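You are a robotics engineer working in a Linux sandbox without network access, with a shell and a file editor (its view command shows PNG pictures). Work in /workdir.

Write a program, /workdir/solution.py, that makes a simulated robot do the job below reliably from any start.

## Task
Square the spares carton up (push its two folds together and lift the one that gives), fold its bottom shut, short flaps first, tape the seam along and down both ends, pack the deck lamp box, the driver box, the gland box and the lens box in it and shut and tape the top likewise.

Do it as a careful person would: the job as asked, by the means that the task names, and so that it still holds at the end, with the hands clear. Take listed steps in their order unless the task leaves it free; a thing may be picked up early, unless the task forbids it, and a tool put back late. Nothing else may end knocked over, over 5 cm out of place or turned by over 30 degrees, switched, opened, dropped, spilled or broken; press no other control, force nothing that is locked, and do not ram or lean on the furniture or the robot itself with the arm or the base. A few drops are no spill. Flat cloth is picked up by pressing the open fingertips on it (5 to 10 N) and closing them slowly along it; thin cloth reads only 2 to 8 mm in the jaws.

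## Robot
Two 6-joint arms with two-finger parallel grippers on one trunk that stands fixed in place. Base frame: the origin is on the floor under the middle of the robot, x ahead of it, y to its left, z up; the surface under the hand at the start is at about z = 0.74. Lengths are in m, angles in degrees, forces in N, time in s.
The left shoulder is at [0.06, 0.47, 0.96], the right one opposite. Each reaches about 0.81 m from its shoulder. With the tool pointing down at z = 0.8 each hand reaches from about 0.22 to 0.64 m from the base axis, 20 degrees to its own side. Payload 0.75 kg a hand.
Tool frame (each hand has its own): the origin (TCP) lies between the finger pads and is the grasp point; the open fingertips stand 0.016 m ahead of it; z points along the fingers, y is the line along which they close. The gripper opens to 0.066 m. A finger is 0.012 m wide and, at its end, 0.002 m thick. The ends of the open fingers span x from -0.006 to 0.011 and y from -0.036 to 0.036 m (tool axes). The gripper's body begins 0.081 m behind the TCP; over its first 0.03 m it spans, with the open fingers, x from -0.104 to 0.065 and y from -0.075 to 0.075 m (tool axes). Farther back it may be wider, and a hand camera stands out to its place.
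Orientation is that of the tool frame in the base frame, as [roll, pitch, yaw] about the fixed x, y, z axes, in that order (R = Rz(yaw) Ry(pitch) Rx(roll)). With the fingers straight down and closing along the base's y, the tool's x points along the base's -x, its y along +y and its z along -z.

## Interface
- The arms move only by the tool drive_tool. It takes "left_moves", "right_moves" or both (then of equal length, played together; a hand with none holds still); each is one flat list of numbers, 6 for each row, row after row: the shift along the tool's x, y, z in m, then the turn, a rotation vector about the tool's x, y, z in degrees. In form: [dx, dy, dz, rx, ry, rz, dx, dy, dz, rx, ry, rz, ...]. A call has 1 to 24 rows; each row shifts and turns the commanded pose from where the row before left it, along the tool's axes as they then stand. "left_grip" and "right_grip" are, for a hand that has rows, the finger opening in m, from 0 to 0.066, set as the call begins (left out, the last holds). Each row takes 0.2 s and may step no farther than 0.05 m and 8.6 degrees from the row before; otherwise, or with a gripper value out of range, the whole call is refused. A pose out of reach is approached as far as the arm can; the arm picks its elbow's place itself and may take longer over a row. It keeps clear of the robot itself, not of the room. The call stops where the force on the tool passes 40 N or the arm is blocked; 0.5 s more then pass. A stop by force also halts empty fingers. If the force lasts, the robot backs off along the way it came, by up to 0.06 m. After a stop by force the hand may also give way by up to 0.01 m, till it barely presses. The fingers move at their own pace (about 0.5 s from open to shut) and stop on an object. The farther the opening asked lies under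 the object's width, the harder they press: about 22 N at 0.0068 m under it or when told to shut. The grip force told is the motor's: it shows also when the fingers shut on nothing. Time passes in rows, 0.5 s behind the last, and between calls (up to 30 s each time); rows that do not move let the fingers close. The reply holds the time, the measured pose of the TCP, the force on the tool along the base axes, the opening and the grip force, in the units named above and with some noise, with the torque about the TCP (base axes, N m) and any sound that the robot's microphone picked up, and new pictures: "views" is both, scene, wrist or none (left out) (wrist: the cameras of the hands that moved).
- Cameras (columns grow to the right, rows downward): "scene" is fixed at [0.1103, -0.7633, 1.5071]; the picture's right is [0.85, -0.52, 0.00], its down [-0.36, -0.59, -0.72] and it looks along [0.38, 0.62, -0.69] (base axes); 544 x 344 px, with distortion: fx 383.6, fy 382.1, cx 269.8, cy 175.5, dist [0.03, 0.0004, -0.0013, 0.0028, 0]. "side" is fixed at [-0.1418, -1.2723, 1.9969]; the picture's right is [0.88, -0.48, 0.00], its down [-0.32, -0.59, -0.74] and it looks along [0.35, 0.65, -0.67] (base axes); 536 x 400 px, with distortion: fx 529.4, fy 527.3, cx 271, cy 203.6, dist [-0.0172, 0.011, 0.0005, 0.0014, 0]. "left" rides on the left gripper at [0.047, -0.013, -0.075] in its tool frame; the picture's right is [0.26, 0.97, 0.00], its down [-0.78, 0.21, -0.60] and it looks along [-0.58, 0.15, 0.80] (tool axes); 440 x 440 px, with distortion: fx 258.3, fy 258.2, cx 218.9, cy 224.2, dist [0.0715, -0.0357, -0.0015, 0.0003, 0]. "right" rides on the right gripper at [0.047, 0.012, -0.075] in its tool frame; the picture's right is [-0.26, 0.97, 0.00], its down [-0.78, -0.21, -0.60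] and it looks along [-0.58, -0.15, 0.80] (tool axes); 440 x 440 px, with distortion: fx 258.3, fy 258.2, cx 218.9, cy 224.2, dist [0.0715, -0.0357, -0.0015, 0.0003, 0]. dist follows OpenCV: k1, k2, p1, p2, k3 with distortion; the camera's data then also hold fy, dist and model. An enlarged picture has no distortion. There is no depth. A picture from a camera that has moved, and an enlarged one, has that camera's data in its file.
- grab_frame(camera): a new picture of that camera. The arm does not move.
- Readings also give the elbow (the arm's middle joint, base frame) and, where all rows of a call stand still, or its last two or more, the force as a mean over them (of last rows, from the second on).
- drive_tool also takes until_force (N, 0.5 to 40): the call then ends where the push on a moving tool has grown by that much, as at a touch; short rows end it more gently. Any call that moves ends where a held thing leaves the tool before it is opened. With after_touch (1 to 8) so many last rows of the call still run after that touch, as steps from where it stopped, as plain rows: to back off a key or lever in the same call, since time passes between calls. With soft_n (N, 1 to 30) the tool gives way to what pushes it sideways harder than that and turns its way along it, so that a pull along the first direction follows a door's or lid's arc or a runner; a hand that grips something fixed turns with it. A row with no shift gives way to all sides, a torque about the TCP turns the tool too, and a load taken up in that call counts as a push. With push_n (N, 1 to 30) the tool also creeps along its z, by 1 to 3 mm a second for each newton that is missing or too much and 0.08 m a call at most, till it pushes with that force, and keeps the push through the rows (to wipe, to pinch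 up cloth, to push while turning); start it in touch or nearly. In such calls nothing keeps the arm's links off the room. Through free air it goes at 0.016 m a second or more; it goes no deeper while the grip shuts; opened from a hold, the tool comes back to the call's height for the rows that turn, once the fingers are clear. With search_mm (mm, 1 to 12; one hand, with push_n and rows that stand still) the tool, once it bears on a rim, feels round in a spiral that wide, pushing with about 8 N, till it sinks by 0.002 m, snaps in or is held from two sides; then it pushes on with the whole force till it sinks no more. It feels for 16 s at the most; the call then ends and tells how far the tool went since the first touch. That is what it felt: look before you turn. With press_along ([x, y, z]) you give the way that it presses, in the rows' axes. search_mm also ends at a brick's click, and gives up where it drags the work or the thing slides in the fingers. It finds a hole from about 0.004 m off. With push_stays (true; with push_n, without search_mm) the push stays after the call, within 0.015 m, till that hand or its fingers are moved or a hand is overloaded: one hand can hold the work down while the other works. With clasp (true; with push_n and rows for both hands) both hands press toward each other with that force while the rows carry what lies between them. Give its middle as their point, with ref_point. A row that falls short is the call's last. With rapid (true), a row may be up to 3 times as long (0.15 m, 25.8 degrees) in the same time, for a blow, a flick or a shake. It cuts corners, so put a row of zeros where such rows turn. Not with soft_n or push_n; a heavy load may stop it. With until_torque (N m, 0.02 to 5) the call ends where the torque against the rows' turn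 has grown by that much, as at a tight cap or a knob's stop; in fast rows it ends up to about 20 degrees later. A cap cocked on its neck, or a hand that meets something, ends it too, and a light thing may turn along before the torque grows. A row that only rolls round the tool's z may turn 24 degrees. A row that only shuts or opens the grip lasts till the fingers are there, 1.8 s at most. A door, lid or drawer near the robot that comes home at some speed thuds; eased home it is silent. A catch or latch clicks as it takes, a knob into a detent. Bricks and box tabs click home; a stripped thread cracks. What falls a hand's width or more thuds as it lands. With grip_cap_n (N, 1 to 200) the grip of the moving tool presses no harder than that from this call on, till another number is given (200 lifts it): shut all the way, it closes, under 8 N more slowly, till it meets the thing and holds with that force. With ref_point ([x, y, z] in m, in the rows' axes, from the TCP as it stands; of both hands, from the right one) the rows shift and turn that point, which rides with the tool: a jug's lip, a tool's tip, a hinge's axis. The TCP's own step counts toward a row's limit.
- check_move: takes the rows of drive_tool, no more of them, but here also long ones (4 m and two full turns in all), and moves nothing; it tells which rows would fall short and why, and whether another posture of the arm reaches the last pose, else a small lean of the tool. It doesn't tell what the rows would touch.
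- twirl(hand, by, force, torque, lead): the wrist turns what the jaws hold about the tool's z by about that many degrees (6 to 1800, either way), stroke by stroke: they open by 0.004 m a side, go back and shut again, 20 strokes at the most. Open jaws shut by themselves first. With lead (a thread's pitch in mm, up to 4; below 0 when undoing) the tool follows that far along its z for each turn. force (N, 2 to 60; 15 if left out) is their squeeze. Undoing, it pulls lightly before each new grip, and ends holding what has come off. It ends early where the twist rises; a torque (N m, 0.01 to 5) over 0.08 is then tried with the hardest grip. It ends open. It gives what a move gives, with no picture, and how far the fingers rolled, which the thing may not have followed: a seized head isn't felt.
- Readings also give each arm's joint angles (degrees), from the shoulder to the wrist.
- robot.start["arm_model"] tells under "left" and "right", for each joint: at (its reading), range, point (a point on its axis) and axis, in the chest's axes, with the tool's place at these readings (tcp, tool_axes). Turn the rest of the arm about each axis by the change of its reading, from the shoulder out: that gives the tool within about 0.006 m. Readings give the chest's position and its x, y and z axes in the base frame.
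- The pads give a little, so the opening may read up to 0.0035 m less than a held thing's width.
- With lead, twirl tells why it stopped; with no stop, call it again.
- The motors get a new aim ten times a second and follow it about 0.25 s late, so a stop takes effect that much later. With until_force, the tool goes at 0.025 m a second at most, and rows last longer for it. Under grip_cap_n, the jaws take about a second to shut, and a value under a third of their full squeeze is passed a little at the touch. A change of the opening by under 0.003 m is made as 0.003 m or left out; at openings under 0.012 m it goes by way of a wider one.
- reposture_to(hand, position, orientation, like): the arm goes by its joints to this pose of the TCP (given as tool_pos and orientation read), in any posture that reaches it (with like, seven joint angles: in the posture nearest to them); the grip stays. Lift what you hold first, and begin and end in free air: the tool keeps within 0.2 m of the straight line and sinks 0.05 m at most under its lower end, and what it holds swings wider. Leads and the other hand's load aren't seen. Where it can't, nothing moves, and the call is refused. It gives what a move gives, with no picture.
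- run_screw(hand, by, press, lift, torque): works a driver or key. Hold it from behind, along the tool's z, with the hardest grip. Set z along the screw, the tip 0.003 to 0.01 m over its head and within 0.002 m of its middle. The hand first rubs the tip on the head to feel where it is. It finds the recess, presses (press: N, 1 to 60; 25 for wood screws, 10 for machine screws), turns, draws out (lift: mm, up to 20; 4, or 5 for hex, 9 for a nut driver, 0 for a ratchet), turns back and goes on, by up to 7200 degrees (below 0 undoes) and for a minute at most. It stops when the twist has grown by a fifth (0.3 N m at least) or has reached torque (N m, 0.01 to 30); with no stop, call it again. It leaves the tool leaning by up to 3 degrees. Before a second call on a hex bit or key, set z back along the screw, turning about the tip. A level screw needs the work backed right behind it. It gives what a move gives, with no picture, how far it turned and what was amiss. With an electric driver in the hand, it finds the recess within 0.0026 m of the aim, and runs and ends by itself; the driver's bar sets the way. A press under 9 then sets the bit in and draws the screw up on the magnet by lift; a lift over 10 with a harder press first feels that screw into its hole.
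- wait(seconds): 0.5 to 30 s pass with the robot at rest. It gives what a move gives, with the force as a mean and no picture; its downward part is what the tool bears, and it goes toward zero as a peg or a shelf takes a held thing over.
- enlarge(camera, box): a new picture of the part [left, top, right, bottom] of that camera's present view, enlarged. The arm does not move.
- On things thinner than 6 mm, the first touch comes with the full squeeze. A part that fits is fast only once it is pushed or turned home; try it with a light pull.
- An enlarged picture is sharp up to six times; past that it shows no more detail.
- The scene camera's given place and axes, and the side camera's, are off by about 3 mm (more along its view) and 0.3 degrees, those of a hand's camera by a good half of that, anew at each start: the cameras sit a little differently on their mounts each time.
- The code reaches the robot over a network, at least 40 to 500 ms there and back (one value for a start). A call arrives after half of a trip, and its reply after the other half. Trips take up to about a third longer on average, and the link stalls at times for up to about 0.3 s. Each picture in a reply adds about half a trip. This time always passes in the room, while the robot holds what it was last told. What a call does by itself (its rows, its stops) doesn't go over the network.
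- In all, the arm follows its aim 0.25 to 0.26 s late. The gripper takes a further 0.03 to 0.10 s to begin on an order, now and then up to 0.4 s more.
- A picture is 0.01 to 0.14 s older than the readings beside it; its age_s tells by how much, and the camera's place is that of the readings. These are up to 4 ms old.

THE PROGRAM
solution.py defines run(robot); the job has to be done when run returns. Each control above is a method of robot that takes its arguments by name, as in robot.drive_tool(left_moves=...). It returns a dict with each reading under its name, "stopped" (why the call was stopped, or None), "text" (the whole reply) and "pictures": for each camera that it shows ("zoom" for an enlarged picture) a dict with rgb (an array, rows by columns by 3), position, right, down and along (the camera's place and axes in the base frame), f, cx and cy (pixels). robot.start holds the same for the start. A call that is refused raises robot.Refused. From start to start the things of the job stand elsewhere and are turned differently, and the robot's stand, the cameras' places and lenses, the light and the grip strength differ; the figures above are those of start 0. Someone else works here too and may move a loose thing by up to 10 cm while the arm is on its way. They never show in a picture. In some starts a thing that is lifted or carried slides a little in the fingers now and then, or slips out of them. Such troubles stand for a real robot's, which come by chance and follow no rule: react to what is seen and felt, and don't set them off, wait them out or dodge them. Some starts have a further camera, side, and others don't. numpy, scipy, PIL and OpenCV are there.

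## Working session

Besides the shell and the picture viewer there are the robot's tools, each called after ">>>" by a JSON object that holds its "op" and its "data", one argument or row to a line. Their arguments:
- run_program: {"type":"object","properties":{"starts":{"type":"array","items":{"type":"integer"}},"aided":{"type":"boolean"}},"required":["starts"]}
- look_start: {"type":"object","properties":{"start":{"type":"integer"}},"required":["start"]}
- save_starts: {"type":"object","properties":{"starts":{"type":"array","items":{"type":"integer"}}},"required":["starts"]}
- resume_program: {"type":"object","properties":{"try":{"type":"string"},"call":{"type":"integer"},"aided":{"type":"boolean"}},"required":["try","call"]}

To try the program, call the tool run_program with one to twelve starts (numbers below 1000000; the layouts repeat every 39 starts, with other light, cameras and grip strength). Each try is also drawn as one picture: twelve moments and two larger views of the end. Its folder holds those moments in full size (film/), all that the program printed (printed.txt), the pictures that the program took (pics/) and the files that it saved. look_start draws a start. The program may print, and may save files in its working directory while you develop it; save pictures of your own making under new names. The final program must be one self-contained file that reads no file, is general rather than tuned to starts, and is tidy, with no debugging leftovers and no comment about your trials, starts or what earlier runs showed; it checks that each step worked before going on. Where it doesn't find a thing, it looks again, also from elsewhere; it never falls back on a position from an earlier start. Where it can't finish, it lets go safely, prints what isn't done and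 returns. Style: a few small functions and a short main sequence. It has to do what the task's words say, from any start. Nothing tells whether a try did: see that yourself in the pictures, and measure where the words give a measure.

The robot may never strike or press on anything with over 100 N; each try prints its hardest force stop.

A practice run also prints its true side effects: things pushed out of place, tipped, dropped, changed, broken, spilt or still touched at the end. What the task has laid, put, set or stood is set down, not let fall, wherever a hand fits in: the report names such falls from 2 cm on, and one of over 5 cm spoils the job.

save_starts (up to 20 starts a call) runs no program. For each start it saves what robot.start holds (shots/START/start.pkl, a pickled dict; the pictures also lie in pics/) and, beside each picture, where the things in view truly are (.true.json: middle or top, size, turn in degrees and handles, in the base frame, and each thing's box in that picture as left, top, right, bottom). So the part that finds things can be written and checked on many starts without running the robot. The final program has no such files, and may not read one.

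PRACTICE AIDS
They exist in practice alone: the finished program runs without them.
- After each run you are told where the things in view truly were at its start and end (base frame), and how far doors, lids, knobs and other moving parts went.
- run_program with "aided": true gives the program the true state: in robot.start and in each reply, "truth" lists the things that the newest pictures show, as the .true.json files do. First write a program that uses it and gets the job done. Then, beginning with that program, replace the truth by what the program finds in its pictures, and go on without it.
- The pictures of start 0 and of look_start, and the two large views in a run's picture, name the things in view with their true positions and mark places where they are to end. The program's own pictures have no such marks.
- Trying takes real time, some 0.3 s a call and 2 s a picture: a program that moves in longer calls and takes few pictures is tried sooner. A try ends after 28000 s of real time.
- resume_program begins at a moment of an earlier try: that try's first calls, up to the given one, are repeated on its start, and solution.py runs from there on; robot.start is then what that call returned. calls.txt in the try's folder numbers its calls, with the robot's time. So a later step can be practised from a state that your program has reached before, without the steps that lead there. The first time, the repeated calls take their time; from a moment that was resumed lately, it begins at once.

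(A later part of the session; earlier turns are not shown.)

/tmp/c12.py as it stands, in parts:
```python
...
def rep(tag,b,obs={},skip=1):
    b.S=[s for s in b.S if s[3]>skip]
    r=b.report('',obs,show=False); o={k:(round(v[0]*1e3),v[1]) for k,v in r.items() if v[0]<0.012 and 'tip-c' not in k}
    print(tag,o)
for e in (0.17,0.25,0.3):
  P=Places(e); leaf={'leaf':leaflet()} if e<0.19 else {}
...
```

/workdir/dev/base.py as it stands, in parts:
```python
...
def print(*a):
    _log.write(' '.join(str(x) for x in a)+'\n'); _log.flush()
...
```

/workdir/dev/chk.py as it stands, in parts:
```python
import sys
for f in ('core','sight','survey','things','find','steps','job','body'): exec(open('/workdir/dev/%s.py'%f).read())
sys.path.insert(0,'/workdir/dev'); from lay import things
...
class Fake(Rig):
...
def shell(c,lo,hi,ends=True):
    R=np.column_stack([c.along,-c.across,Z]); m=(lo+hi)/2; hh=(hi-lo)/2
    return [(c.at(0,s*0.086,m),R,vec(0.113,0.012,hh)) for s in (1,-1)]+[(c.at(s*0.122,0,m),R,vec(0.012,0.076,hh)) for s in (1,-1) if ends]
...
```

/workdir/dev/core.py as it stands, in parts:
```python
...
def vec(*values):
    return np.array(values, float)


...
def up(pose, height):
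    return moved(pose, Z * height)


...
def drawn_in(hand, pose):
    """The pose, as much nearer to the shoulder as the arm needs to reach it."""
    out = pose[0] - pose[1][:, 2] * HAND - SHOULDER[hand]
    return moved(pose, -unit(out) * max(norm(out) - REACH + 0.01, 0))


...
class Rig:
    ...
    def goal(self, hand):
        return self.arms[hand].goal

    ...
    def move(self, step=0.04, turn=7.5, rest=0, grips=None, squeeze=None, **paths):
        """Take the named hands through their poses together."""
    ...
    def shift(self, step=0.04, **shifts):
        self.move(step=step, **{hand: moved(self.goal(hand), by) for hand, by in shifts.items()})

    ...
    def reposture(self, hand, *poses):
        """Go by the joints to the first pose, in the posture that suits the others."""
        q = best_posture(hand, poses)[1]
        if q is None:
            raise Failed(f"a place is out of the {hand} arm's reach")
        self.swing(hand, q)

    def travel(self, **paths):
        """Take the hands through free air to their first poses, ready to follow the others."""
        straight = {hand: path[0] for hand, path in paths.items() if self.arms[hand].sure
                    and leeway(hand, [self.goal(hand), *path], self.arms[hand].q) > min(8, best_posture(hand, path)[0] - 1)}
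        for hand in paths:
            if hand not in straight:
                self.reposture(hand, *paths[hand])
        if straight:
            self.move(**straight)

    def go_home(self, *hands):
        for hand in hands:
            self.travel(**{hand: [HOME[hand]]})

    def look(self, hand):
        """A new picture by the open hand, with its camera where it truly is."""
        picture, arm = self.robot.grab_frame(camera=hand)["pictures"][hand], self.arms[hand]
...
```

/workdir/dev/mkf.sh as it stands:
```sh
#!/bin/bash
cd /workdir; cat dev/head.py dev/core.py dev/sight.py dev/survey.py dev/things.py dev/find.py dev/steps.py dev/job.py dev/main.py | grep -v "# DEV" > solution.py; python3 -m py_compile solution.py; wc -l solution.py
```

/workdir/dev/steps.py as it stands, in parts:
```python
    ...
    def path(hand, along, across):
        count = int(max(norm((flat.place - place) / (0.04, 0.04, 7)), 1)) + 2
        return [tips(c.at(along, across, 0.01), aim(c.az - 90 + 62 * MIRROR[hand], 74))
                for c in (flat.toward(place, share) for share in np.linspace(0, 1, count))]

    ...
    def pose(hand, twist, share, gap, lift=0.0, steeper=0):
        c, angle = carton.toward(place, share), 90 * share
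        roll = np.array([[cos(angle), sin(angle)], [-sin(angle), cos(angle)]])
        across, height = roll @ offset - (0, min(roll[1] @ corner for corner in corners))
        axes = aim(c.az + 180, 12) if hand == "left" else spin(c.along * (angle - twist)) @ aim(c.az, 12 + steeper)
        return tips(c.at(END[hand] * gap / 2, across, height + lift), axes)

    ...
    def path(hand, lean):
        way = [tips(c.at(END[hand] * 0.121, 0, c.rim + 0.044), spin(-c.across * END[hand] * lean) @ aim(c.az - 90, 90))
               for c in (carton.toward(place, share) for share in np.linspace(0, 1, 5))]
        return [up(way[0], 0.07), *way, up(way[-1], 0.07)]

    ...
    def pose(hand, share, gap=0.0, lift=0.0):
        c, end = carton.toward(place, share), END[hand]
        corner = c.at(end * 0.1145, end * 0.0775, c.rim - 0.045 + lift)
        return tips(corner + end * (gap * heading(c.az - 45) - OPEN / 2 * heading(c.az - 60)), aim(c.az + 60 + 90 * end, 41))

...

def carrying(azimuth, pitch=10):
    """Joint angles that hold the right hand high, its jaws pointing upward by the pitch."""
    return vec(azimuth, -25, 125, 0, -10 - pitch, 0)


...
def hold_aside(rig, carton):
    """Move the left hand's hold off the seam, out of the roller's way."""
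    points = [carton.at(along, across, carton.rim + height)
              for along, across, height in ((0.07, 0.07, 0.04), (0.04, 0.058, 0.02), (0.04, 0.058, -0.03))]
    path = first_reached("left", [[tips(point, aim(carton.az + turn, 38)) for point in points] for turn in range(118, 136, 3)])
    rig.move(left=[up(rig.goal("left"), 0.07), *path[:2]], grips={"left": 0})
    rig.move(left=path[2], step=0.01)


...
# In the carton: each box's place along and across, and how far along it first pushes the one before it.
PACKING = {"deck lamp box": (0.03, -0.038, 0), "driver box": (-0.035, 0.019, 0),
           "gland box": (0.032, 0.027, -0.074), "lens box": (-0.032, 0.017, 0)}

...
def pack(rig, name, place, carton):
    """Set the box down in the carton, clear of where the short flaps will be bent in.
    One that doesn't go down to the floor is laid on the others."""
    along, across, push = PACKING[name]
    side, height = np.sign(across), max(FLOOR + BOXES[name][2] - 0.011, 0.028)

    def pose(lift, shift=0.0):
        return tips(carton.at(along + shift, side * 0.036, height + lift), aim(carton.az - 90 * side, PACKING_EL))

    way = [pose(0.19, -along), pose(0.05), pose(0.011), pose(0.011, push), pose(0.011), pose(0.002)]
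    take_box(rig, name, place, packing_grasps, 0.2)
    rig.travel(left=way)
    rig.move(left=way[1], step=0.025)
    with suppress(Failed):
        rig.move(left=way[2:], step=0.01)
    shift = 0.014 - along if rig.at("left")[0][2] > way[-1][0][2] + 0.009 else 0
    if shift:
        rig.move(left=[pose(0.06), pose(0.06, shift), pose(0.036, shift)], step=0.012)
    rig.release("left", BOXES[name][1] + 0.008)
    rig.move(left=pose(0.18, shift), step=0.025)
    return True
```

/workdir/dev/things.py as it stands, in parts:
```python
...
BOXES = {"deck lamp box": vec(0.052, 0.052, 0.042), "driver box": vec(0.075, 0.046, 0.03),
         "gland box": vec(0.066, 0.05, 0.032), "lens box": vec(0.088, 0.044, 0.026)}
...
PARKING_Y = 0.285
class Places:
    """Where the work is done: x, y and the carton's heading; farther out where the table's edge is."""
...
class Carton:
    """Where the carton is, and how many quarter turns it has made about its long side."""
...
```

```bash
cd /workdir; python3 - <<'E'
def sub(f,old,new):
    s=open('dev/%s.py'%f).read(); assert s.count(old)==1,(f,old,s.count(old)); open('dev/%s.py'%f,'w').write(s.replace(old,new))
sub('steps','"deck lamp box": (0.03, -0.038, 0)','"deck lamp box": (0.026, -0.038, 0)')
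sub('steps','"lens box": (-0.032, 0.017, 0)','"lens box": (-0.033, 0.017, 0)')
sub('steps','    way = [pose(0.19, -along), pose(0.05), pose(0.011), pose(0.011, push), pose(0.011), pose(0.002)]','''    way = [drawn_in("left", pose(0.19, max(-along, 0))), pose(0.05), pose(0.011), pose(0.011, push), pose(0.011), pose(0.002)]''')
sub('steps','way[-1][0][2] + 0.009 else 0','way[-1][0][2] + 0.013 else 0')
sub('steps','rig.move(left=pose(0.18, shift), step=0.025)','rig.move(left=drawn_in("left", pose(0.18, shift)), step=0.025)')
sub('core','REACH + 0.01, 0))','REACH + 0.006, 0))')
sub('steps','''    rig.move(left=[up(rig.goal("left"), 0.07), *path[:2]], grips={"left": 0})
''','''    rig.shift(left=0.07 * Z)
    rig.move(left=path[:2], grips={"left": 0})
''')
sub('core','''        if straight:
            self.move(**straight)
''','''        try:
            if straight:
                self.move(**straight)
        except Failed:
            if self.reading["stopped"]:
                raise
            for hand in straight:
                self.reposture(hand, *paths[hand])
''')
sub('steps','''def carrying(azimuth, pitch=10):''','''def carrying(az, pitch=10):''')
sub('steps','''vec(azimuth, -25, 125''','''vec(az, -25, 125''')
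E
cat > /tmp/c19.py <<'E'
exec(open('/tmp/c12.py').read().split('for e in')[0])
for e,d in ((0.17,(0,0,0)),(0.3,(0,0,0)),(0.305,(0.016,0,0)),(0.305,(0.008,-0.024,0)),(0.305,(0.01,-0.01,3)),(0.305,(0.01,-0.01,-3))):
  P=Places(e); c=Carton(3,*P.packing+d)
  for n,x in zip(BOXES,(0.33,0.4,0.47,0.54)):
    b=Fake(); b.release=lambda *a:None
    if n=='lens box':
        at=b.at; b.at=lambda h:up(at(h),0.02)
    try: pack(b,n,vec(x,PARKING_Y,90),c); rep('%s %s %s'%(e,d,n[:4]),b,{'sh':shell(c,0,0.103),'fl':shell(c,0.103,0.18)},3)
    except Failed as x: print('FAILED',e,d,n,x)
E
python3 /tmp/c19.py; cat dev/sight.py
```

```text
0.17 (0, 0, 0) deck {'Lhand-sh': (10, 6), 'Lhand-fl': (5, 6)}
0.17 (0, 0, 0) driv {'Lhand-sh': (1, 6), 'Lhand-fl': (-4, 6)}
0.17 (0, 0, 0) glan {'Lhand-sh': (3, 6), 'Lhand-fl': (-8, 6)}
0.17 (0, 0, 0) lens {'Lhand-sh': (1, 6), 'Lhand-fl': (-4, 6)}
0.3 (0, 0, 0) deck {'l reach': (7, 4), 'Lhand-sh': (10, 6), 'Lhand-fl': (5, 7)}
0.3 (0, 0, 0) driv {'l reach': (10, 7), 'Lhand-sh': (1, 6), 'Lhand-fl': (-4, 6), 'Larm-fl': (12, 6)}
0.3 (0, 0, 0) glan {'Lhand-sh': (3, 6), 'Lhand-fl': (-8, 6)}
0.3 (0, 0, 0) lens {'Lhand-sh': (1, 6), 'Lhand-fl': (-4, 6), 'Larm-fl': (12, 6)}
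0.305 (0.016, 0, 0) deck {'l reach': (6, 7), 'Lhand-sh': (10, 6), 'Lhand-fl': (5, 6)}
0.305 (0.016, 0, 0) driv {'l joint': (12, 6), 'l reach': (6, 7), 'Lhand-sh': (1, 6), 'Lhand-fl': (-4, 6), 'Larm-fl': (11, 6)}
0.305 (0.016, 0, 0) glan {'l joint': (11, 6), 'Lhand-sh': (3, 6), 'Lhand-fl': (-8, 6)}
0.305 (0.016, 0, 0) lens {'Lhand-sh': (1, 6), 'Lhand-fl': (-4, 6), 'Larm-fl': (11, 6)}
0.305 (0.008, -0.024, 0) deck {'l joint': (10, 6), 'l reach': (6, 4), 'Lhand-sh': (10, 6), 'Lhand-fl': (4, 7)}
0.305 (0.008, -0.024, 0) driv {'l joint': (7, 6), 'l reach': (6, 7), 'Lhand-sh': (1, 6), 'Lhand-fl': (-4, 6), 'Larm-fl': (10, 6)}
0.305 (0.008, -0.024, 0) glan {'l joint': (5, 6), 'l reach': (7, 6), 'Lhand-sh': (3, 6), 'Lhand-fl': (-8, 6)}
0.305 (0.008, -0.024, 0) lens {'l joint': (8, 6), 'Lhand-sh': (1, 6), 'Lhand-fl': (-4, 6), 'Larm-fl': (10, 6)}
0.305 (0.01, -0.01, 3) deck {'l reach': (6, 4), 'Lhand-sh': (10, 6), 'Lhand-fl': (5, 6)}
0.305 (0.01, -0.01, 3) driv {'l joint': (9, 6), 'l reach': (6, 7), 'Lhand-sh': (1, 6), 'Lhand-fl': (-4, 6), 'Larm-fl': (10, 6)}
0.305 (0.01, -0.01, 3) glan {'l joint': (8, 6), 'Lhand-sh': (3, 6), 'Lhand-fl': (-8, 6)}
0.305 (0.01, -0.01, 3) lens {'l joint': (10, 6), 'Lhand-sh': (1, 6), 'Lhand-fl': (-4, 6), 'Larm-fl': (10, 6)}
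0.305 (0.01, -0.01, -3) deck {'l joint': (11, 6), 'l reach': (6, 4), 'Lhand-sh': (10, 6), 'Lhand-fl': (5, 6)}
0.305 (0.01, -0.01, -3) driv {'l joint': (11, 6), 'l reach': (6, 7), 'Lhand-sh': (1, 6), 'Lhand-fl': (-4, 6), 'Larm-fl': (11, 6)}
0.305 (0.01, -0.01, -3) glan {'l joint': (10, 6), 'Lhand-sh': (3, 6), 'Lhand-fl': (-8, 6)}
0.305 (0.01, -0.01, -3) lens {'l joint': (12, 6), 'Lhand-sh': (1, 6), 'Lhand-fl': (-4, 6), 'Larm-fl': (11, 6)}


# ------------------------------------------------------------------- sight

SPANS = (40, 28, 18, 12, 8, 5, 4)
# The open fingers as the right camera sees them, at unit distance, and their usual colour (logarithms).
FINGERS = ([(0.325, -0.315, 1), (0.95, -0.285, 1), (0.95, 0.92, 1), (0.33, -0.205, 1)],
           [(-0.335, -0.15, 1), (-0.29, -0.07, 1), (-0.505, 0.95, 1), (-0.95, 0.95, 1), (-0.95, 0.19, 1)])
FINGER_COLOUR = vec(0.045, 0, -0.04)


class View:
    """A hand camera's picture, and how far off that camera may be from where it is said to be.
    The colours are balanced by the cast that the grey fingers had in this and in all earlier pictures."""

    def __init__(self, picture, hand, q, casts):
        self.eye = vec(*picture["position"])
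        self.axes = np.column_stack([picture[key] for key in ("right", "down", "along")])
        self.lens = np.array([[picture["f"], 0, picture["cx"]],
                              [0, picture.get("fy", picture["f"]), picture["cy"]], [0, 0, 1]])
        self.dist = vec(*picture.get("dist", [0] * 5))
        self.hand, self.q, self.read = hand, q, (self.eye, self.axes)
        self.doubt, self.off = np.repeat((0.4, 0.003), 3), np.zeros(6)
        self.rgb = cv2.GaussianBlur(picture["rgb"].astype(np.float32), (0, 0), 0.8) + 2
        fingers = np.any([self.covered(self.eye + np.multiply(corners, (MIRROR[hand], 1, 1)) @ self.axes.T) for corners in FINGERS], 0)
        casts.append(np.median(np.log(self.rgb[fingers] / self.rgb[fingers, 1:2]), 0))
        self.rgb *= np.exp(FINGER_COLOUR - np.median(casts, 0))
        red, green, blue = np.log(self.rgb).transpose(2, 0, 1)
        self.tint, self.hue = red - blue, red - 2 * green + blue
        self.hide(fingers)

    def correct(self, errors):
        eye, self.axes = corrected(self.hand, self.q, errors, self.read)
        self.eye, self.off = eye + self.axes @ errors[9:], np.zeros(6)

    def camera(self, off=None):
        off = self.off if off is None else off
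        return self.eye + off[3:], spin(off[:3]) @ self.axes

    def pixels(self, points):
        eye, axes = self.camera()
        local = (points - eye) @ axes
        x, y = np.moveaxis(local[..., :2] / np.maximum(local[..., 2:], 1e-3), -1, 0)
        k1, k2, p1, p2, _ = self.dist
        r2 = np.minimum(x * x + y * y, 1.8)
        gain = 1 + k1 * r2 + k2 * r2 * r2
        return (self.lens[0, 2] + self.lens[0, 0] * (x * gain + 2 * p1 * x * y + p2 * (r2 + 2 * x * x)),
                self.lens[1, 2] + self.lens[1, 1] * (y * gain + 2 * p2 * x * y + p1 * (r2 + 2 * y * y)))

    def sample(self, image, points):
        """The image's values where the points appear; NaN outside it."""
        columns, rows = self.pixels(points)
        return ndimage.map_coordinates(image, [rows, columns], order=1, cval=np.nan)

    def covered(self, corners):
        """The pixels that a convex thing covers."""
        hull = cv2.convexHull(np.column_stack(self.pixels(corners.reshape(-1, 3))).astype(np.int32))
        return cv2.fillConvexPoly(np.zeros(self.rgb.shape[:2], np.uint8), hull, 1) > 0

    def hide(self, pixels):
        self.rgb[pixels], self.tint[pixels], self.hue[pixels] = 2, 0, 0

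    def card(self):
        """1 on card or tape, 0 on other things, NaN on the dark robot."""
        return self.unless_robot(np.clip((self.tint - 0.35) / 0.2, 0, 1) * (np.abs(self.hue + 0.1) < 0.3))

    def unless_robot(self, image):
        light, grey = self.rgb.max(2), np.hypot(self.tint, self.hue)
        robot = (light < 45) & (grey < 0.6) | (light < 85) & (grey < 0.25)
        return np.where(ndimage.binary_dilation(ndimage.binary_opening(robot, iterations=3), iterations=2), np.nan, image)

    def colour(self, tint, hue, least):
        """1 where the picture has more than the least share of this colour."""
        share = (self.tint * tint + self.hue * hue - 1.5 * np.abs(self.tint * hue - self.hue * tint)) / (tint ** 2 + hue ** 2)
        return np.clip((share - least) / 0.15, 0, 1) * (self.rgb.max(2) > 35)

    def thing(self, near, browner=0.5):
        """1 on what is unlike the table around the place, unless it is just somewhat browner, as card is."""
        ring = vec(*near[:2], TABLE) + [radius * heading(az) for radius in (0.07, 0.1, 0.13) for az in range(0, 360, 10)]
        layers = (self.tint, self.hue, np.log(self.rgb.max(2)))
        table = np.array([self.sample(layer, ring) for layer in layers]).T
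        table = table[(np.abs(table[:, :2] - (0.3, -0.1)) < 0.17).all(1)]
        if len(table) < 6:
            return np.zeros_like(self.tint)
        tint, hue, light = (layer - level for layer, level in zip(layers, np.median(table, 0)))
        unlike = np.max([tint / browner, -tint / 0.16, np.abs(hue) / 0.22, light / 0.35], 0)
        return self.unless_robot(np.clip(2 * unlike - 1.5, 0, 1))


def panel(corner, one, other):
    return np.array([corner, corner + one, corner + one + other, corner + other])


def block(middle, axes, size):
    """The six faces of a cuboid."""
    e = (axes * size).T
    return np.array([panel(middle - e.sum(0) / 2 + far * e[i], e[i - 1], e[i - 2])
                     for i in range(3) for far in (0, 1)])


def drum(middle, axes, radius, length):
    """A cylinder about the third axis."""
    return np.concatenate([block(middle, axes @ spin(Z * angle), (2 * radius, 0.398 * radius, length))
                           for angle in np.arange(0, 180, 22.5)])


def hits(panels, eye, rays):
    """For each ray the multiple of it at which it first meets a panel; infinite if it meets none."""
    one, other = panels[:, 1] - panels[:, 0], panels[:, 3] - panels[:, 0]
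    inverse = np.linalg.inv(np.stack([one, other, np.cross(one, other)], -1))
    start, along = np.einsum("fij,fj->fi", inverse, eye - panels[:, 0]), np.einsum("fij,nj->nfi", inverse, rays)
    far = -start[:, 2] / np.where(along[..., 2] == 0, 1e-12, along[..., 2])
    at = start[:, :2] + far[..., None] * along[..., :2]
    return np.where((far > 0) & (np.abs(at - 0.5) <= 0.5).all(-1), far, np.inf).min(1)


def edge_points(panels, count=14):
    edges = np.roll(panels, -1, 1) - panels
    points = panels[:, :, None] + edges[:, :, None] * ((np.arange(count) + 0.5) / count)[:, None]
    return points.reshape(-1, 3), np.repeat(edges.reshape(-1, 3), count, 0)


def match_outline(view, image, panels, span):
    """Where the thing's outline lies in the image, searched within span pixels of the model's."""
    eye, axes = view.camera()
    points, edges = edge_points(panels)
    rays, across = points - eye, np.cross(points - eye, edges)
    length = np.linalg.norm(across, axis=1) / np.linalg.norm(rays, axis=1)
    across /= (length * view.lens[0, 0] + 1e-12)[:, None]
    ahead, behind = (np.isfinite(hits(panels, eye, rays + k * across)) for k in (1, -1))
    index = np.flatnonzero((ahead != behind) & (points[:, 0] > BODY_EDGE[0] + 0.01))
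    across = across[index] * np.where(behind[index], 1, -1)[:, None]
    steps = np.arange(-span - 4, span + 5)
    values = view.sample(image, points[index, None] + across[:, None] * steps[:, None])
    windows = np.lib.stride_tricks.sliding_window_view(values, 9, axis=1)
    contrast = np.nan_to_num(windows @ vec(1, 1, 1, 1, 0, -1, -1, -1, -1) / 4)
    best = np.argmax(contrast - 0.3 * np.abs(steps[4:-4]) / span, 1)
    rows = np.arange(len(index))
    found, in_sight = contrast[rows, best] > 0.55, np.isfinite(windows[:, span]).all(1)
    offset = np.nan_to_num(steps[4 + best] + windows[rows, best, 2:7].sum(1) - 2.5)
    normals = np.cross(rays[index] + across * offset[:, None], edges[index])
    normals /= np.linalg.norm(normals, axis=1, keepdims=True)
    weight = length[index] / np.linalg.norm(rays[index], axis=1)
    good = found & in_sight & (np.abs(offset) < 2.2)
    return index[found], normals[found] @ axes, np.sqrt(weight[found]), weight[good].sum(), weight[in_sight].sum()


def fit(views, images, model, guess, spread, spans=SPANS):
    """Model values, refined with the cameras, whose outline fits the images; and the share of it that does."""
    count, doubts = len(guess), np.concatenate([spread] + [view.doubt for view in views])
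    x = np.concatenate([np.zeros(count)] + [view.off / view.doubt for view in views])
    for span in spans:
        panels = model(guess + x[:count] * spread)
        matches = [match_outline(view, image, panels, span) for view, image in zip(views, images)]

        def misfit(x):
            points, parts = edge_points(model(guess + x[:count] * spread))[0], [x]
            for view, off, (index, normals, weight, _, _) in zip(views, (x * doubts)[count:].reshape(-1, 6), matches):
                eye, axes = view.camera(off)
                local = (points[index] - eye) @ axes
                error = view.lens[0, 0] * (local * normals).sum(1) / np.linalg.norm(local, axis=1)
                parts.append(0.8 * weight * error / (1 + (4 * error / span) ** 2) ** 0.25)
            return np.concatenate(parts)

        x = least_squares(misfit, x, method="lm", max_nfev=5 * (len(x) + 1), diff_step=None).x
        for view, off in zip(views, (x * doubts)[count:].reshape(-1, 6)):
            view.off = off
    good, in_sight = np.sum([match[3:] for match in matches], 0)
    return guess + x[:count] * spread, good / (in_sight + 0.2)
```

```bash
cd /workdir; dev/mkf.sh; cp solution.py dev/final_096.py; python3 -m pyflakes solution.py 2>/dev/null; awk 'length>135' solution.py | wc -l; grep -n -i "dev\b\|debug\|trial" solution.py
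```

```text
1826 solution.py
2
```

>>> {"op": "run_program", "data": {
  "starts": [1081,1083,1084,1086,1088,1085,1066,1079,1071,1060,1080,1054]
}}

```text
start 1081: the program ran to its end; ended at 1242 s after 608 calls; force stops 0; side effects: none; picture: runs/096_start1081/film.png
truly, at the start (base frame, m): spares carton middle [0.359, -0.163, 0.742], turned -75.0 degrees; deck lamp box middle [0.541, -0.061, 0.761], turned 36.0 degrees; spares carton inside top [0.316, -0.174, 0.818], turned -75.0 degrees; driver box middle [0.352, 0.019, 0.755], turned -56.0 degrees; gland box middle [0.489, 0.035, 0.756], turned 47.0 degrees; lens box middle [0.306, 0.134, 0.753], turned -105.0 degrees; spares carton back wall middle [0.396, -0.308, 0.751], turned to 178.0 degrees (shut 90.0, open 0.0); spares carton left wall middle [0.35, -0.129, 0.748], turned to 2.0 degrees (shut 90.0, open 0.0); spares carton front bottom flap middle [0.273, -0.185, 0.742], turned to 0.0 degrees (shut 90.0, open 0.0); spares carton left bottom flap middle [0.268, -0.15, 0.748], turned to 0.0 degrees (shut 90.0, open 0.0); spares carton back bottom flap middle [0.31, -0.33, 0.751], turned to 0.0 degrees (shut 90.0, open 0.0); spares carton front top flap middle [0.445, -0.141, 0.742], turned to 0.0 degrees (shut 90.0, open 0.0); spares carton left top flap middle [0.432, -0.108, 0.748], turned to 0.0 degrees (shut 90.0, open 0.0); spares carton back top flap middle [0.482, -0.286, 0.751], turned to 0.0 degrees (shut 90.0, open 0.0); spares carton right wall middle [0.405, -0.342, 0.744], turned to 2.0 degrees (shut 90.0, open 0.0); spares carton right bottom flap middle [0.323, -0.363, 0.744], turned to -0.0 degrees (shut 90.0, open 0.0)
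truly, at the end (base frame, m): spares carton middle [0.391, -0.108, 0.792], turned -64.0 degrees; deck lamp box middle [0.272, -0.145, 0.767], turned -151.0 degrees; spares carton inside top [0.322, -0.141, 0.748], turned -64.0 degrees; driver box middle [0.38, -0.206, 0.762], turned 27.0 degrees; gland box middle [0.338, -0.103, 0.762], turned 116.0 degrees; lens box middle [0.352, -0.16, 0.759], turned 27.0 degrees; spares carton left top flap middle [0.292, -0.077, 0.838], turned to 91.9 degrees (shut 90.0, open 0.0); spares carton right top flap middle [0.354, -0.211, 0.839], turned to 90.4 degrees (shut 90.0, open 0.0); spares carton left wall middle [0.274, -0.044, 0.792], turned to 87.5 degrees (shut 90.0, open 0.0); spares carton right wall middle [0.372, -0.245, 0.792], turned to 87.5 degrees (shut 90.0, open 0.0); spares carton back top flap middle [0.29, -0.164, 0.843], turned to 89.9 degrees (shut 90.0, open 0.0); spares carton front top flap middle [0.357, -0.124, 0.843], turned to 90.3 degrees (shut 90.0, open 0.0); spares carton left bottom flap middle [0.292, -0.077, 0.745], turned to 89.7 degrees (shut 90.0, open 0.0); spares carton back wall middle [0.256, -0.181, 0.792], turned to 92.5 degrees (shut 90.0, open 0.0); red tape gun middle [0.41, -0.63, 0.769], turned -9.0 degrees; spares carton back bottom flap middle [0.29, -0.164, 0.742], turned to 90.0 degrees (shut 90.0, open 0.0)
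truly, parts that move: spares carton back wall turns from 90 (shut) to 0 (open) degrees: 178 at the start, 45 to 178 on the way, 92.5 at the end; spares carton left wall turns from 90 (shut) to 0 (open) degrees: 2 at the start, 2 to 135 on the way, 87.5 at the end; spares carton front bottom flap turns from 90 (shut) to 0 (open) degrees: 0 at the start, 0 to 90.3 on the way, 90 at the end; spares carton left bottom flap turns from 90 (shut) to 0 (open) degrees: 0 at the start, -10.3 to 146.7 on the way, 89.7 at the end; spares carton back bottom flap turns from 90 (shut) to 0 (open) degrees: 0 at the start, 0 to 90.4 on the way, 90 at the end; spares carton front top flap turns from 90 (shut) to 0 (open) degrees: 0 at the start, 0 to 90.4 on the way, 90.3 at the end; spares carton left top flap turns from 90 (shut) to 0 (open) degrees: 0 at the start, -10.6 to 152 on the way, 91.9 at the end; spares carton back top flap turns from 90 (shut) to 0 (open) degrees: 0 at the start, -0.2 to 90.3 on the way, 89.9 at the end
Done: squaring the carton up.
Done: shutting its bottom.
Done: taping its bottom.
Broke off: the fingers missed the gland box.
Done: packing the boxes.
Done: shutting its top.
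Done: taping its top.

start 1083: the program ran to its end; ended at 1205 s after 582 calls; force stops 0; side effects: none; picture: runs/096_start1083/film.png
truly, at the start (base frame, m): spares carton middle [0.356, -0.186, 0.742], turned -96.0 degrees; deck lamp box middle [0.347, 0.099, 0.761], turned 134.0 degrees; spares carton inside top [0.311, -0.181, 0.818], turned -96.0 degrees; driver box middle [0.478, 0.02, 0.755], turned -79.0 degrees; gland box middle [0.4, 0.241, 0.756], turned -32.0 degrees; lens box middle [0.556, 0.16, 0.753], turned -152.0 degrees; spares carton left wall middle [0.359, -0.151, 0.748], turned to 2.0 degrees (shut 90.0, open 0.0); spares carton left top flap middle [0.444, -0.16, 0.748], turned to 0.0 degrees (shut 90.0, open 0.0); spares carton front top flap middle [0.444, -0.195, 0.742], turned to 0.0 degrees (shut 90.0, open 0.0); spares carton left bottom flap middle [0.275, -0.142, 0.748], turned to 0.0 degrees (shut 90.0, open 0.0); spares carton front bottom flap middle [0.267, -0.176, 0.742], turned to 0.0 degrees (shut 90.0, open 0.0); spares carton back wall middle [0.34, -0.335, 0.751], turned to 178.0 degrees (shut 90.0, open 0.0); spares carton back top flap middle [0.428, -0.344, 0.751], turned to 0.0 degrees (shut 90.0, open 0.0); spares carton back bottom flap middle [0.251, -0.325, 0.751], turned to 0.0 degrees (shut 90.0, open 0.0); spares carton right wall middle [0.336, -0.37, 0.744], turned to 2.0 degrees (shut 90.0, open 0.0); spares carton right top flap middle [0.42, -0.379, 0.744], turned to -0.0 degrees (shut 90.0, open 0.0)
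truly, at the end (base frame, m): spares carton middle [0.389, -0.103, 0.792], turned -62.0 degrees; deck lamp box middle [0.273, -0.144, 0.767], turned -61.0 degrees; spares carton inside top [0.321, -0.139, 0.748], turned -62.0 degrees; driver box middle [0.384, -0.206, 0.762], turned 31.0 degrees; gland box middle [0.337, -0.1, 0.762], turned 119.0 degrees; spares carton left top flap middle [0.289, -0.076, 0.838], turned to 91.0 degrees (shut 90.0, open 0.0); spares carton right top flap middle [0.356, -0.208, 0.839], turned to 90.2 degrees (shut 90.0, open 0.0); spares carton left wall middle [0.27, -0.043, 0.792], turned to 87.5 degrees (shut 90.0, open 0.0); spares carton right wall middle [0.375, -0.24, 0.792], turned to 87.5 degrees (shut 90.0, open 0.0); spares carton front top flap middle [0.355, -0.121, 0.843], turned to 90.3 degrees (shut 90.0, open 0.0); spares carton back top flap middle [0.29, -0.163, 0.843], turned to 89.9 degrees (shut 90.0, open 0.0); spares carton left bottom flap middle [0.289, -0.076, 0.745], turned to 89.7 degrees (shut 90.0, open 0.0); spares carton back wall middle [0.256, -0.181, 0.792], turned to 92.5 degrees (shut 90.0, open 0.0); leaflet middle [0.65, -0.223, 0.873], turned -82.0 degrees; red tape gun middle [0.493, -0.616, 0.769], turned -9.0 degrees; spares carton front bottom flap middle [0.355, -0.121, 0.742], turned to 90.0 degrees (shut 90.0, open 0.0)
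truly, parts that move: spares carton left wall turns from 90 (shut) to 0 (open) degrees: 2 at the start, 2 to 135 on the way, 87.5 at the end; spares carton left top flap turns from 90 (shut) to 0 (open) degrees: 0 at the start, -11.5 to 152.3 on the way, 91 at the end; spares carton front top flap turns from 90 (shut) to 0 (open) degrees: 0 at the start, 0 to 90.4 on the way, 90.3 at the end; spares carton left bottom flap turns from 90 (shut) to 0 (open) degrees: 0 at the start, -11 to 146.8 on the way, 89.7 at the end; spares carton front bottom flap turns from 90 (shut) to 0 (open) degrees: 0 at the start, 0 to 90.3 on the way, 90 at the end; spares carton back wall turns from 90 (shut) to 0 (open) degrees: 178 at the start, 45 to 178 on the way, 92.5 at the end; spares carton back top flap turns from 90 (shut) to 0 (open) degrees: 0 at the start, 0 to 90.3 on the way, 89.9 at the end; spares carton back bottom flap turns from 90 (shut) to 0 (open) degrees: 0 at the start, 0 to 90.4 on the way, 90 at the end
Broke off: a move was cut short (stopped in row 4 (left hand): the held thing left the tool; the commanded pose is now the measured one).
Done: squaring the carton up.
Done: shutting its bottom.
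Done: taping its bottom.
Done: packing the boxes.
Done: shutting its top.
Done: taping its top.

start 1084: the program ran to its end; ended at 2061 s after 871 calls; force stops 0; side effects: wj gun is still touched; picture: runs/096_start1084/film.png
truly, at the start (base frame, m): spares carton middle [0.301, -0.168, 0.742], turned -77.0 degrees; deck lamp box middle [0.328, 0.168, 0.761], turned 132.0 degrees; spares carton inside top [0.257, -0.178, 0.818], turned -77.0 degrees; driver box middle [0.559, -0.007, 0.755], turned -167.0 degrees; gland box middle [0.533, 0.086, 0.756], turned 108.0 degrees; lens box middle [0.307, 0.036, 0.753], turned 140.0 degrees; spares carton back wall middle [0.333, -0.314, 0.751], turned to 178.0 degrees (shut 90.0, open 0.0); spares carton back top flap middle [0.42, -0.295, 0.751], turned to 0.0 degrees (shut 90.0, open 0.0); spares carton right top flap middle [0.424, -0.33, 0.744], turned to -0.0 degrees (shut 90.0, open 0.0); spares carton right wall middle [0.341, -0.349, 0.744], turned to 2.0 degrees (shut 90.0, open 0.0); spares carton back bottom flap middle [0.247, -0.334, 0.751], turned to 0.0 degrees (shut 90.0, open 0.0); spares carton right bottom flap middle [0.258, -0.367, 0.744], turned to -0.0 degrees (shut 90.0, open 0.0); spares carton front top flap middle [0.387, -0.149, 0.742], turned to 0.0 degrees (shut 90.0, open 0.0); spares carton left top flap middle [0.376, -0.115, 0.748], turned to 0.0 degrees (shut 90.0, open 0.0); spares carton left wall middle [0.293, -0.134, 0.748], turned to 2.0 degrees (shut 90.0, open 0.0); spares carton front bottom flap middle [0.214, -0.188, 0.742], turned to 0.0 degrees (shut 90.0, open 0.0)
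truly, at the end (base frame, m): spares carton middle [0.386, -0.113, 0.792], turned -69.0 degrees; deck lamp box middle [0.271, -0.141, 0.767], turned -67.0 degrees; spares carton inside top [0.315, -0.141, 0.748], turned -69.0 degrees; driver box middle [0.364, -0.214, 0.762], turned -158.0 degrees; gland box middle [0.334, -0.108, 0.762], turned 113.0 degrees; lens box middle [0.348, -0.163, 0.759], turned -158.0 degrees; spares carton left top flap middle [0.291, -0.074, 0.839], turned to 90.0 degrees (shut 90.0, open 0.0); spares carton back top flap middle [0.274, -0.163, 0.866], turned to 53.2 degrees (shut 90.0, open 0.0); spares carton left wall middle [0.276, -0.039, 0.792], turned to 87.6 degrees (shut 90.0, open 0.0); spares carton front top flap middle [0.358, -0.124, 0.866], turned to 53.2 degrees (shut 90.0, open 0.0); spares carton back wall middle [0.245, -0.174, 0.792], turned to 92.4 degrees (shut 90.0, open 0.0); spares carton left bottom flap middle [0.291, -0.074, 0.745], turned to 89.7 degrees (shut 90.0, open 0.0); spares carton right top flap middle [0.341, -0.213, 0.84], turned to 88.7 degrees (shut 90.0, open 0.0); spares carton back bottom flap middle [0.281, -0.16, 0.742], turned to 90.0 degrees (shut 90.0, open 0.0); spares carton front bottom flap middle [0.351, -0.127, 0.742], turned to 90.0 degrees (shut 90.0, open 0.0); red tape gun middle [0.293, -0.612, 0.801], turned -27.0 degrees
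truly, parts that move: spares carton back wall turns from 90 (shut) to 0 (open) degrees: 178 at the start, 45 to 178 on the way, 92.4 at the end; spares carton back top flap turns from 90 (shut) to 0 (open) degrees: 0 at the start, 0 to 90.3 on the way, 53.2 at the end; spares carton right top flap turns from 90 (shut) to 0 (open) degrees: -0 at the start, -13.4 to 143.6 on the way, 88.7 at the end; spares carton right wall turns from 90 (shut) to 0 (open) degrees: 2 at the start, 2 to 135 on the way, 87.6 at the end; spares carton back bottom flap turns from 90 (shut) to 0 (open) degrees: 0 at the start, 0 to 90.3 on the way, 90 at the end; spares carton right bottom flap turns from 90 (shut) to 0 (open) degrees: -0 at the start, -10.4 to 147.8 on the way, 89.7 at the end; spares carton front top flap turns from 90 (shut) to 0 (open) degrees: 0 at the start, -0.6 to 90.3 on the way, 53.2 at the end; spares carton left top flap turns from 90 (shut) to 0 (open) degrees: 0 at the start, -9.3 to 150.2 on the way, 90 at the end
Done: squaring the carton up.
Done: shutting its bottom.
Broke off: a move was cut short (stopped in row 5 (right hand): the held thing left the tool; the commanded pose is now the measured one).
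Done: taping its bottom.
Broke off: a move was cut short (out of reach).
Done: packing the boxes.
Done: shutting its top.
Broke off: the tape didn't take.
Broke off: a move was cut short (stopped in row 6 (right hand): the held thing left the tool; the commanded pose is now the measured one).
Broke off: a move was cut short (out of reach).
Broke off: a move was cut short (out of reach).
Broke off: a move was cut short (out of reach).
Broke off: a move was cut short (out of reach).
Broke off: a move was cut short (out of reach).
Broke off: a move was cut short (out of reach).
Broke off: a move was cut short (out of reach).
Broke off: a move was cut short (out of reach).
Broke off: a move was cut short (out of reach).
Gave up: the tape gun couldn't be picked up. Not done: taping its top.

start 1086: the program ran to its end; ended at 983 s after 572 calls; force stops 0; side effects: none; picture: runs/096_start1086/film.png
truly, at the start (base frame, m): spares carton middle [0.453, -0.213, 0.742], turned -74.0 degrees; deck lamp box middle [0.321, -0.035, 0.761], turned 105.0 degrees; spares carton inside top [0.41, -0.226, 0.818], turned -74.0 degrees; driver box middle [0.443, 0.034, 0.755], turned -65.0 degrees; gland box middle [0.488, 0.169, 0.756], turned -81.0 degrees; lens box middle [0.545, 0.029, 0.753], turned 49.0 degrees; spares carton back wall middle [0.495, -0.357, 0.751], turned to 178.0 degrees (shut 90.0, open 0.0); spares carton back bottom flap middle [0.409, -0.382, 0.751], turned to 0.0 degrees (shut 90.0, open 0.0); spares carton right wall middle [0.504, -0.391, 0.744], turned to 2.0 degrees (shut 90.0, open 0.0); spares carton right bottom flap middle [0.423, -0.415, 0.744], turned to -0.0 degrees (shut 90.0, open 0.0); spares carton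 back top flap middle [0.58, -0.332, 0.751], turned to 0.0 degrees (shut 90.0, open 0.0); spares carton front bottom flap middle [0.367, -0.238, 0.742], turned to 0.0 degrees (shut 90.0, open 0.0); spares carton left wall middle [0.443, -0.18, 0.748], turned to 2.0 degrees (shut 90.0, open 0.0); spares carton left bottom flap middle [0.361, -0.203, 0.748], turned to 0.0 degrees (shut 90.0, open 0.0); spares carton front top flap middle [0.538, -0.189, 0.742], turned to 0.0 degrees (shut 90.0, open 0.0); spares carton left top flap middle [0.524, -0.156, 0.748], turned to 0.0 degrees (shut 90.0, open 0.0)
truly, at the end (base frame, m): spares carton middle [0.398, -0.097, 0.792], turned -62.0 degrees; deck lamp box middle [0.286, -0.138, 0.767], turned -62.0 degrees; spares carton inside top [0.331, -0.133, 0.748], turned -62.0 degrees; driver box middle [0.387, -0.204, 0.762], turned 30.0 degrees; gland box middle [0.342, -0.098, 0.762], turned -62.0 degrees; lens box middle [0.362, -0.153, 0.759], turned -151.0 degrees; spares carton left top flap middle [0.299, -0.07, 0.839], turned to 90.5 degrees (shut 90.0, open 0.0); spares carton right top flap middle [0.365, -0.201, 0.839], turned to 90.1 degrees (shut 90.0, open 0.0); spares carton left wall middle [0.279, -0.037, 0.792], turned to 87.6 degrees (shut 90.0, open 0.0); spares carton right wall middle [0.385, -0.234, 0.792], turned to 87.6 degrees (shut 90.0, open 0.0); spares carton back top flap middle [0.299, -0.156, 0.843], turned to 89.9 degrees (shut 90.0, open 0.0); spares carton front top flap middle [0.365, -0.114, 0.843], turned to 90.3 degrees (shut 90.0, open 0.0); spares carton left bottom flap middle [0.299, -0.07, 0.745], turned to 89.7 degrees (shut 90.0, open 0.0); spares carton back wall middle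 [0.266, -0.174, 0.792], turned to 92.4 degrees (shut 90.0, open 0.0); red tape gun middle [0.498, -0.647, 0.769], turned 18.0 degrees; spares carton back bottom flap middle [0.299, -0.156, 0.742], turned to 90.0 degrees (shut 90.0, open 0.0)
truly, parts that move: spares carton back wall turns from 90 (shut) to 0 (open) degrees: 178 at the start, 45 to 178 on the way, 92.4 at the end; spares carton back bottom flap turns from 90 (shut) to 0 (open) degrees: 0 at the start, 0 to 90.3 on the way, 90 at the end; spares carton right wall turns from 90 (shut) to 0 (open) degrees: 2 at the start, 2 to 135 on the way, 87.6 at the end; spares carton right bottom flap turns from 90 (shut) to 0 (open) degrees: -0 at the start, -10.4 to 149.7 on the way, 89.7 at the end; spares carton back top flap turns from 90 (shut) to 0 (open) degrees: 0 at the start, -0.4 to 90.3 on the way, 89.9 at the end; spares carton front bottom flap turns from 90 (shut) to 0 (open) degrees: 0 at the start, 0 to 90.3 on the way, 90 at the end; spares carton left wall turns from 90 (shut) to 0 (open) degrees: 2 at the start, 2 to 135 on the way, 87.6 at the end; spares carton left bottom flap turns from 90 (shut) to 0 (open) degrees: 0 at the start, -10.2 to 146.5 on the way, 89.7 at the end
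Broke off: the fingers missed the driver box.
Done: squaring the carton up.
Done: shutting its bottom.
Done: taping its bottom.
Done: packing the boxes.
Done: shutting its top.
Done: taping its top.

start 1088: the program ran to its end; ended at 1511 s after 848 calls; force stops 0; side effects: none; picture: runs/096_start1088/film.png
truly, at the start (base frame, m): spares carton middle [0.337, -0.16, 0.742], turned -86.0 degrees; deck lamp box middle [0.467, 0.055, 0.761], turned 64.0 degrees; spares carton inside top [0.293, -0.164, 0.818], turned -86.0 degrees; driver box middle [0.456, 0.149, 0.755], turned 85.0 degrees; gland box middle [0.316, 0.097, 0.756], turned 155.0 degrees; lens box middle [0.571, 0.034, 0.753], turned 79.0 degrees; spares carton back top flap middle [0.437, -0.303, 0.751], turned to 0.0 degrees (shut 90.0, open 0.0); spares carton back wall middle [0.349, -0.31, 0.751], turned to 178.0 degrees (shut 90.0, open 0.0); spares carton front top flap middle [0.426, -0.154, 0.742], turned to 0.0 degrees (shut 90.0, open 0.0); spares carton back bottom flap middle [0.26, -0.317, 0.751], turned to 0.0 degrees (shut 90.0, open 0.0); spares carton left top flap middle [0.419, -0.119, 0.748], turned to 0.0 degrees (shut 90.0, open 0.0); spares carton left wall middle [0.335, -0.125, 0.748], turned to 2.0 degrees (shut 90.0, open 0.0); spares carton front bottom flap middle [0.249, -0.167, 0.742], turned to 0.0 degrees (shut 90.0, open 0.0); spares carton left bottom flap middle [0.25, -0.132, 0.748], turned to 0.0 degrees (shut 90.0, open 0.0); leaflet middle [0.73, -0.201, 0.873], turned -87.0 degrees; red tape gun middle [0.512, -0.616, 0.769], turned 12.0 degrees
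truly, at the end (base frame, m): spares carton middle [0.412, -0.097, 0.792], turned -61.0 degrees; deck lamp box middle [0.302, -0.136, 0.767], turned -149.0 degrees; spares carton inside top [0.344, -0.134, 0.748], turned -61.0 degrees; driver box middle [0.404, -0.2, 0.762], turned -153.0 degrees; gland box middle [0.357, -0.099, 0.762], turned -61.0 degrees; lens box middle [0.376, -0.15, 0.759], turned -149.0 degrees; spares carton left top flap middle [0.312, -0.072, 0.839], turned to 90.0 degrees (shut 90.0, open 0.0); spares carton right top flap middle [0.38, -0.202, 0.839], turned to 90.0 degrees (shut 90.0, open 0.0); spares carton left wall middle [0.292, -0.039, 0.792], turned to 87.6 degrees (shut 90.0, open 0.0); spares carton right wall middle [0.399, -0.235, 0.792], turned to 87.6 degrees (shut 90.0, open 0.0); spares carton back top flap middle [0.313, -0.158, 0.843], turned to 89.8 degrees (shut 90.0, open 0.0); spares carton front top flap middle [0.378, -0.116, 0.843], turned to 90.3 degrees (shut 90.0, open 0.0); spares carton left bottom flap middle [0.312, -0.072, 0.745], turned to 89.7 degrees (shut 90.0, open 0.0); spares carton back wall middle [0.28, -0.177, 0.792], turned to 92.4 degrees (shut 90.0, open 0.0); red tape gun middle [0.517, -0.627, 0.769], turned 9.0 degrees; spares carton back bottom flap middle [0.313, -0.158, 0.742], turned to 90.0 degrees (shut 90.0, open 0.0)
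truly, parts that move: spares carton back top flap turns from 90 (shut) to 0 (open) degrees: 0 at the start, 0 to 90.3 on the way, 89.8 at the end; spares carton back wall turns from 90 (shut) to 0 (open) degrees: 178 at the start, 45 to 178 on the way, 92.4 at the end; spares carton front top flap turns from 90 (shut) to 0 (open) degrees: 0 at the start, -0.6 to 90.3 on the way, 90.3 at the end; spares carton back bottom flap turns from 90 (shut) to 0 (open) degrees: 0 at the start, 0 to 90.4 on the way, 90 at the end; spares carton left top flap turns from 90 (shut) to 0 (open) degrees: 0 at the start, -11.1 to 150.3 on the way, 90 at the end; spares carton left wall turns from 90 (shut) to 0 (open) degrees: 2 at the start, 2 to 135 on the way, 87.6 at the end; spares carton front bottom flap turns from 90 (shut) to 0 (open) degrees: 0 at the start, -0.1 to 90.4 on the way, 90 at the end; spares carton left bottom flap turns from 90 (shut) to 0 (open) degrees: 0 at the start, -10.5 to 151.8 on the way, 89.7 at the end
Broke off: the fingers missed the driver box.
Done: squaring the carton up.
Done: shutting its bottom.
Done: taping its bottom.
Done: packing the boxes.
Done: shutting its top.
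Broke off: the tape didn't take.
Gave up: the seam couldn't be taped. Not done: taping its top.

start 1085: the program ran to its end; ended at 1293 s after 611 calls; force stops 0; side effects: none; picture: runs/096_start1085/film.png
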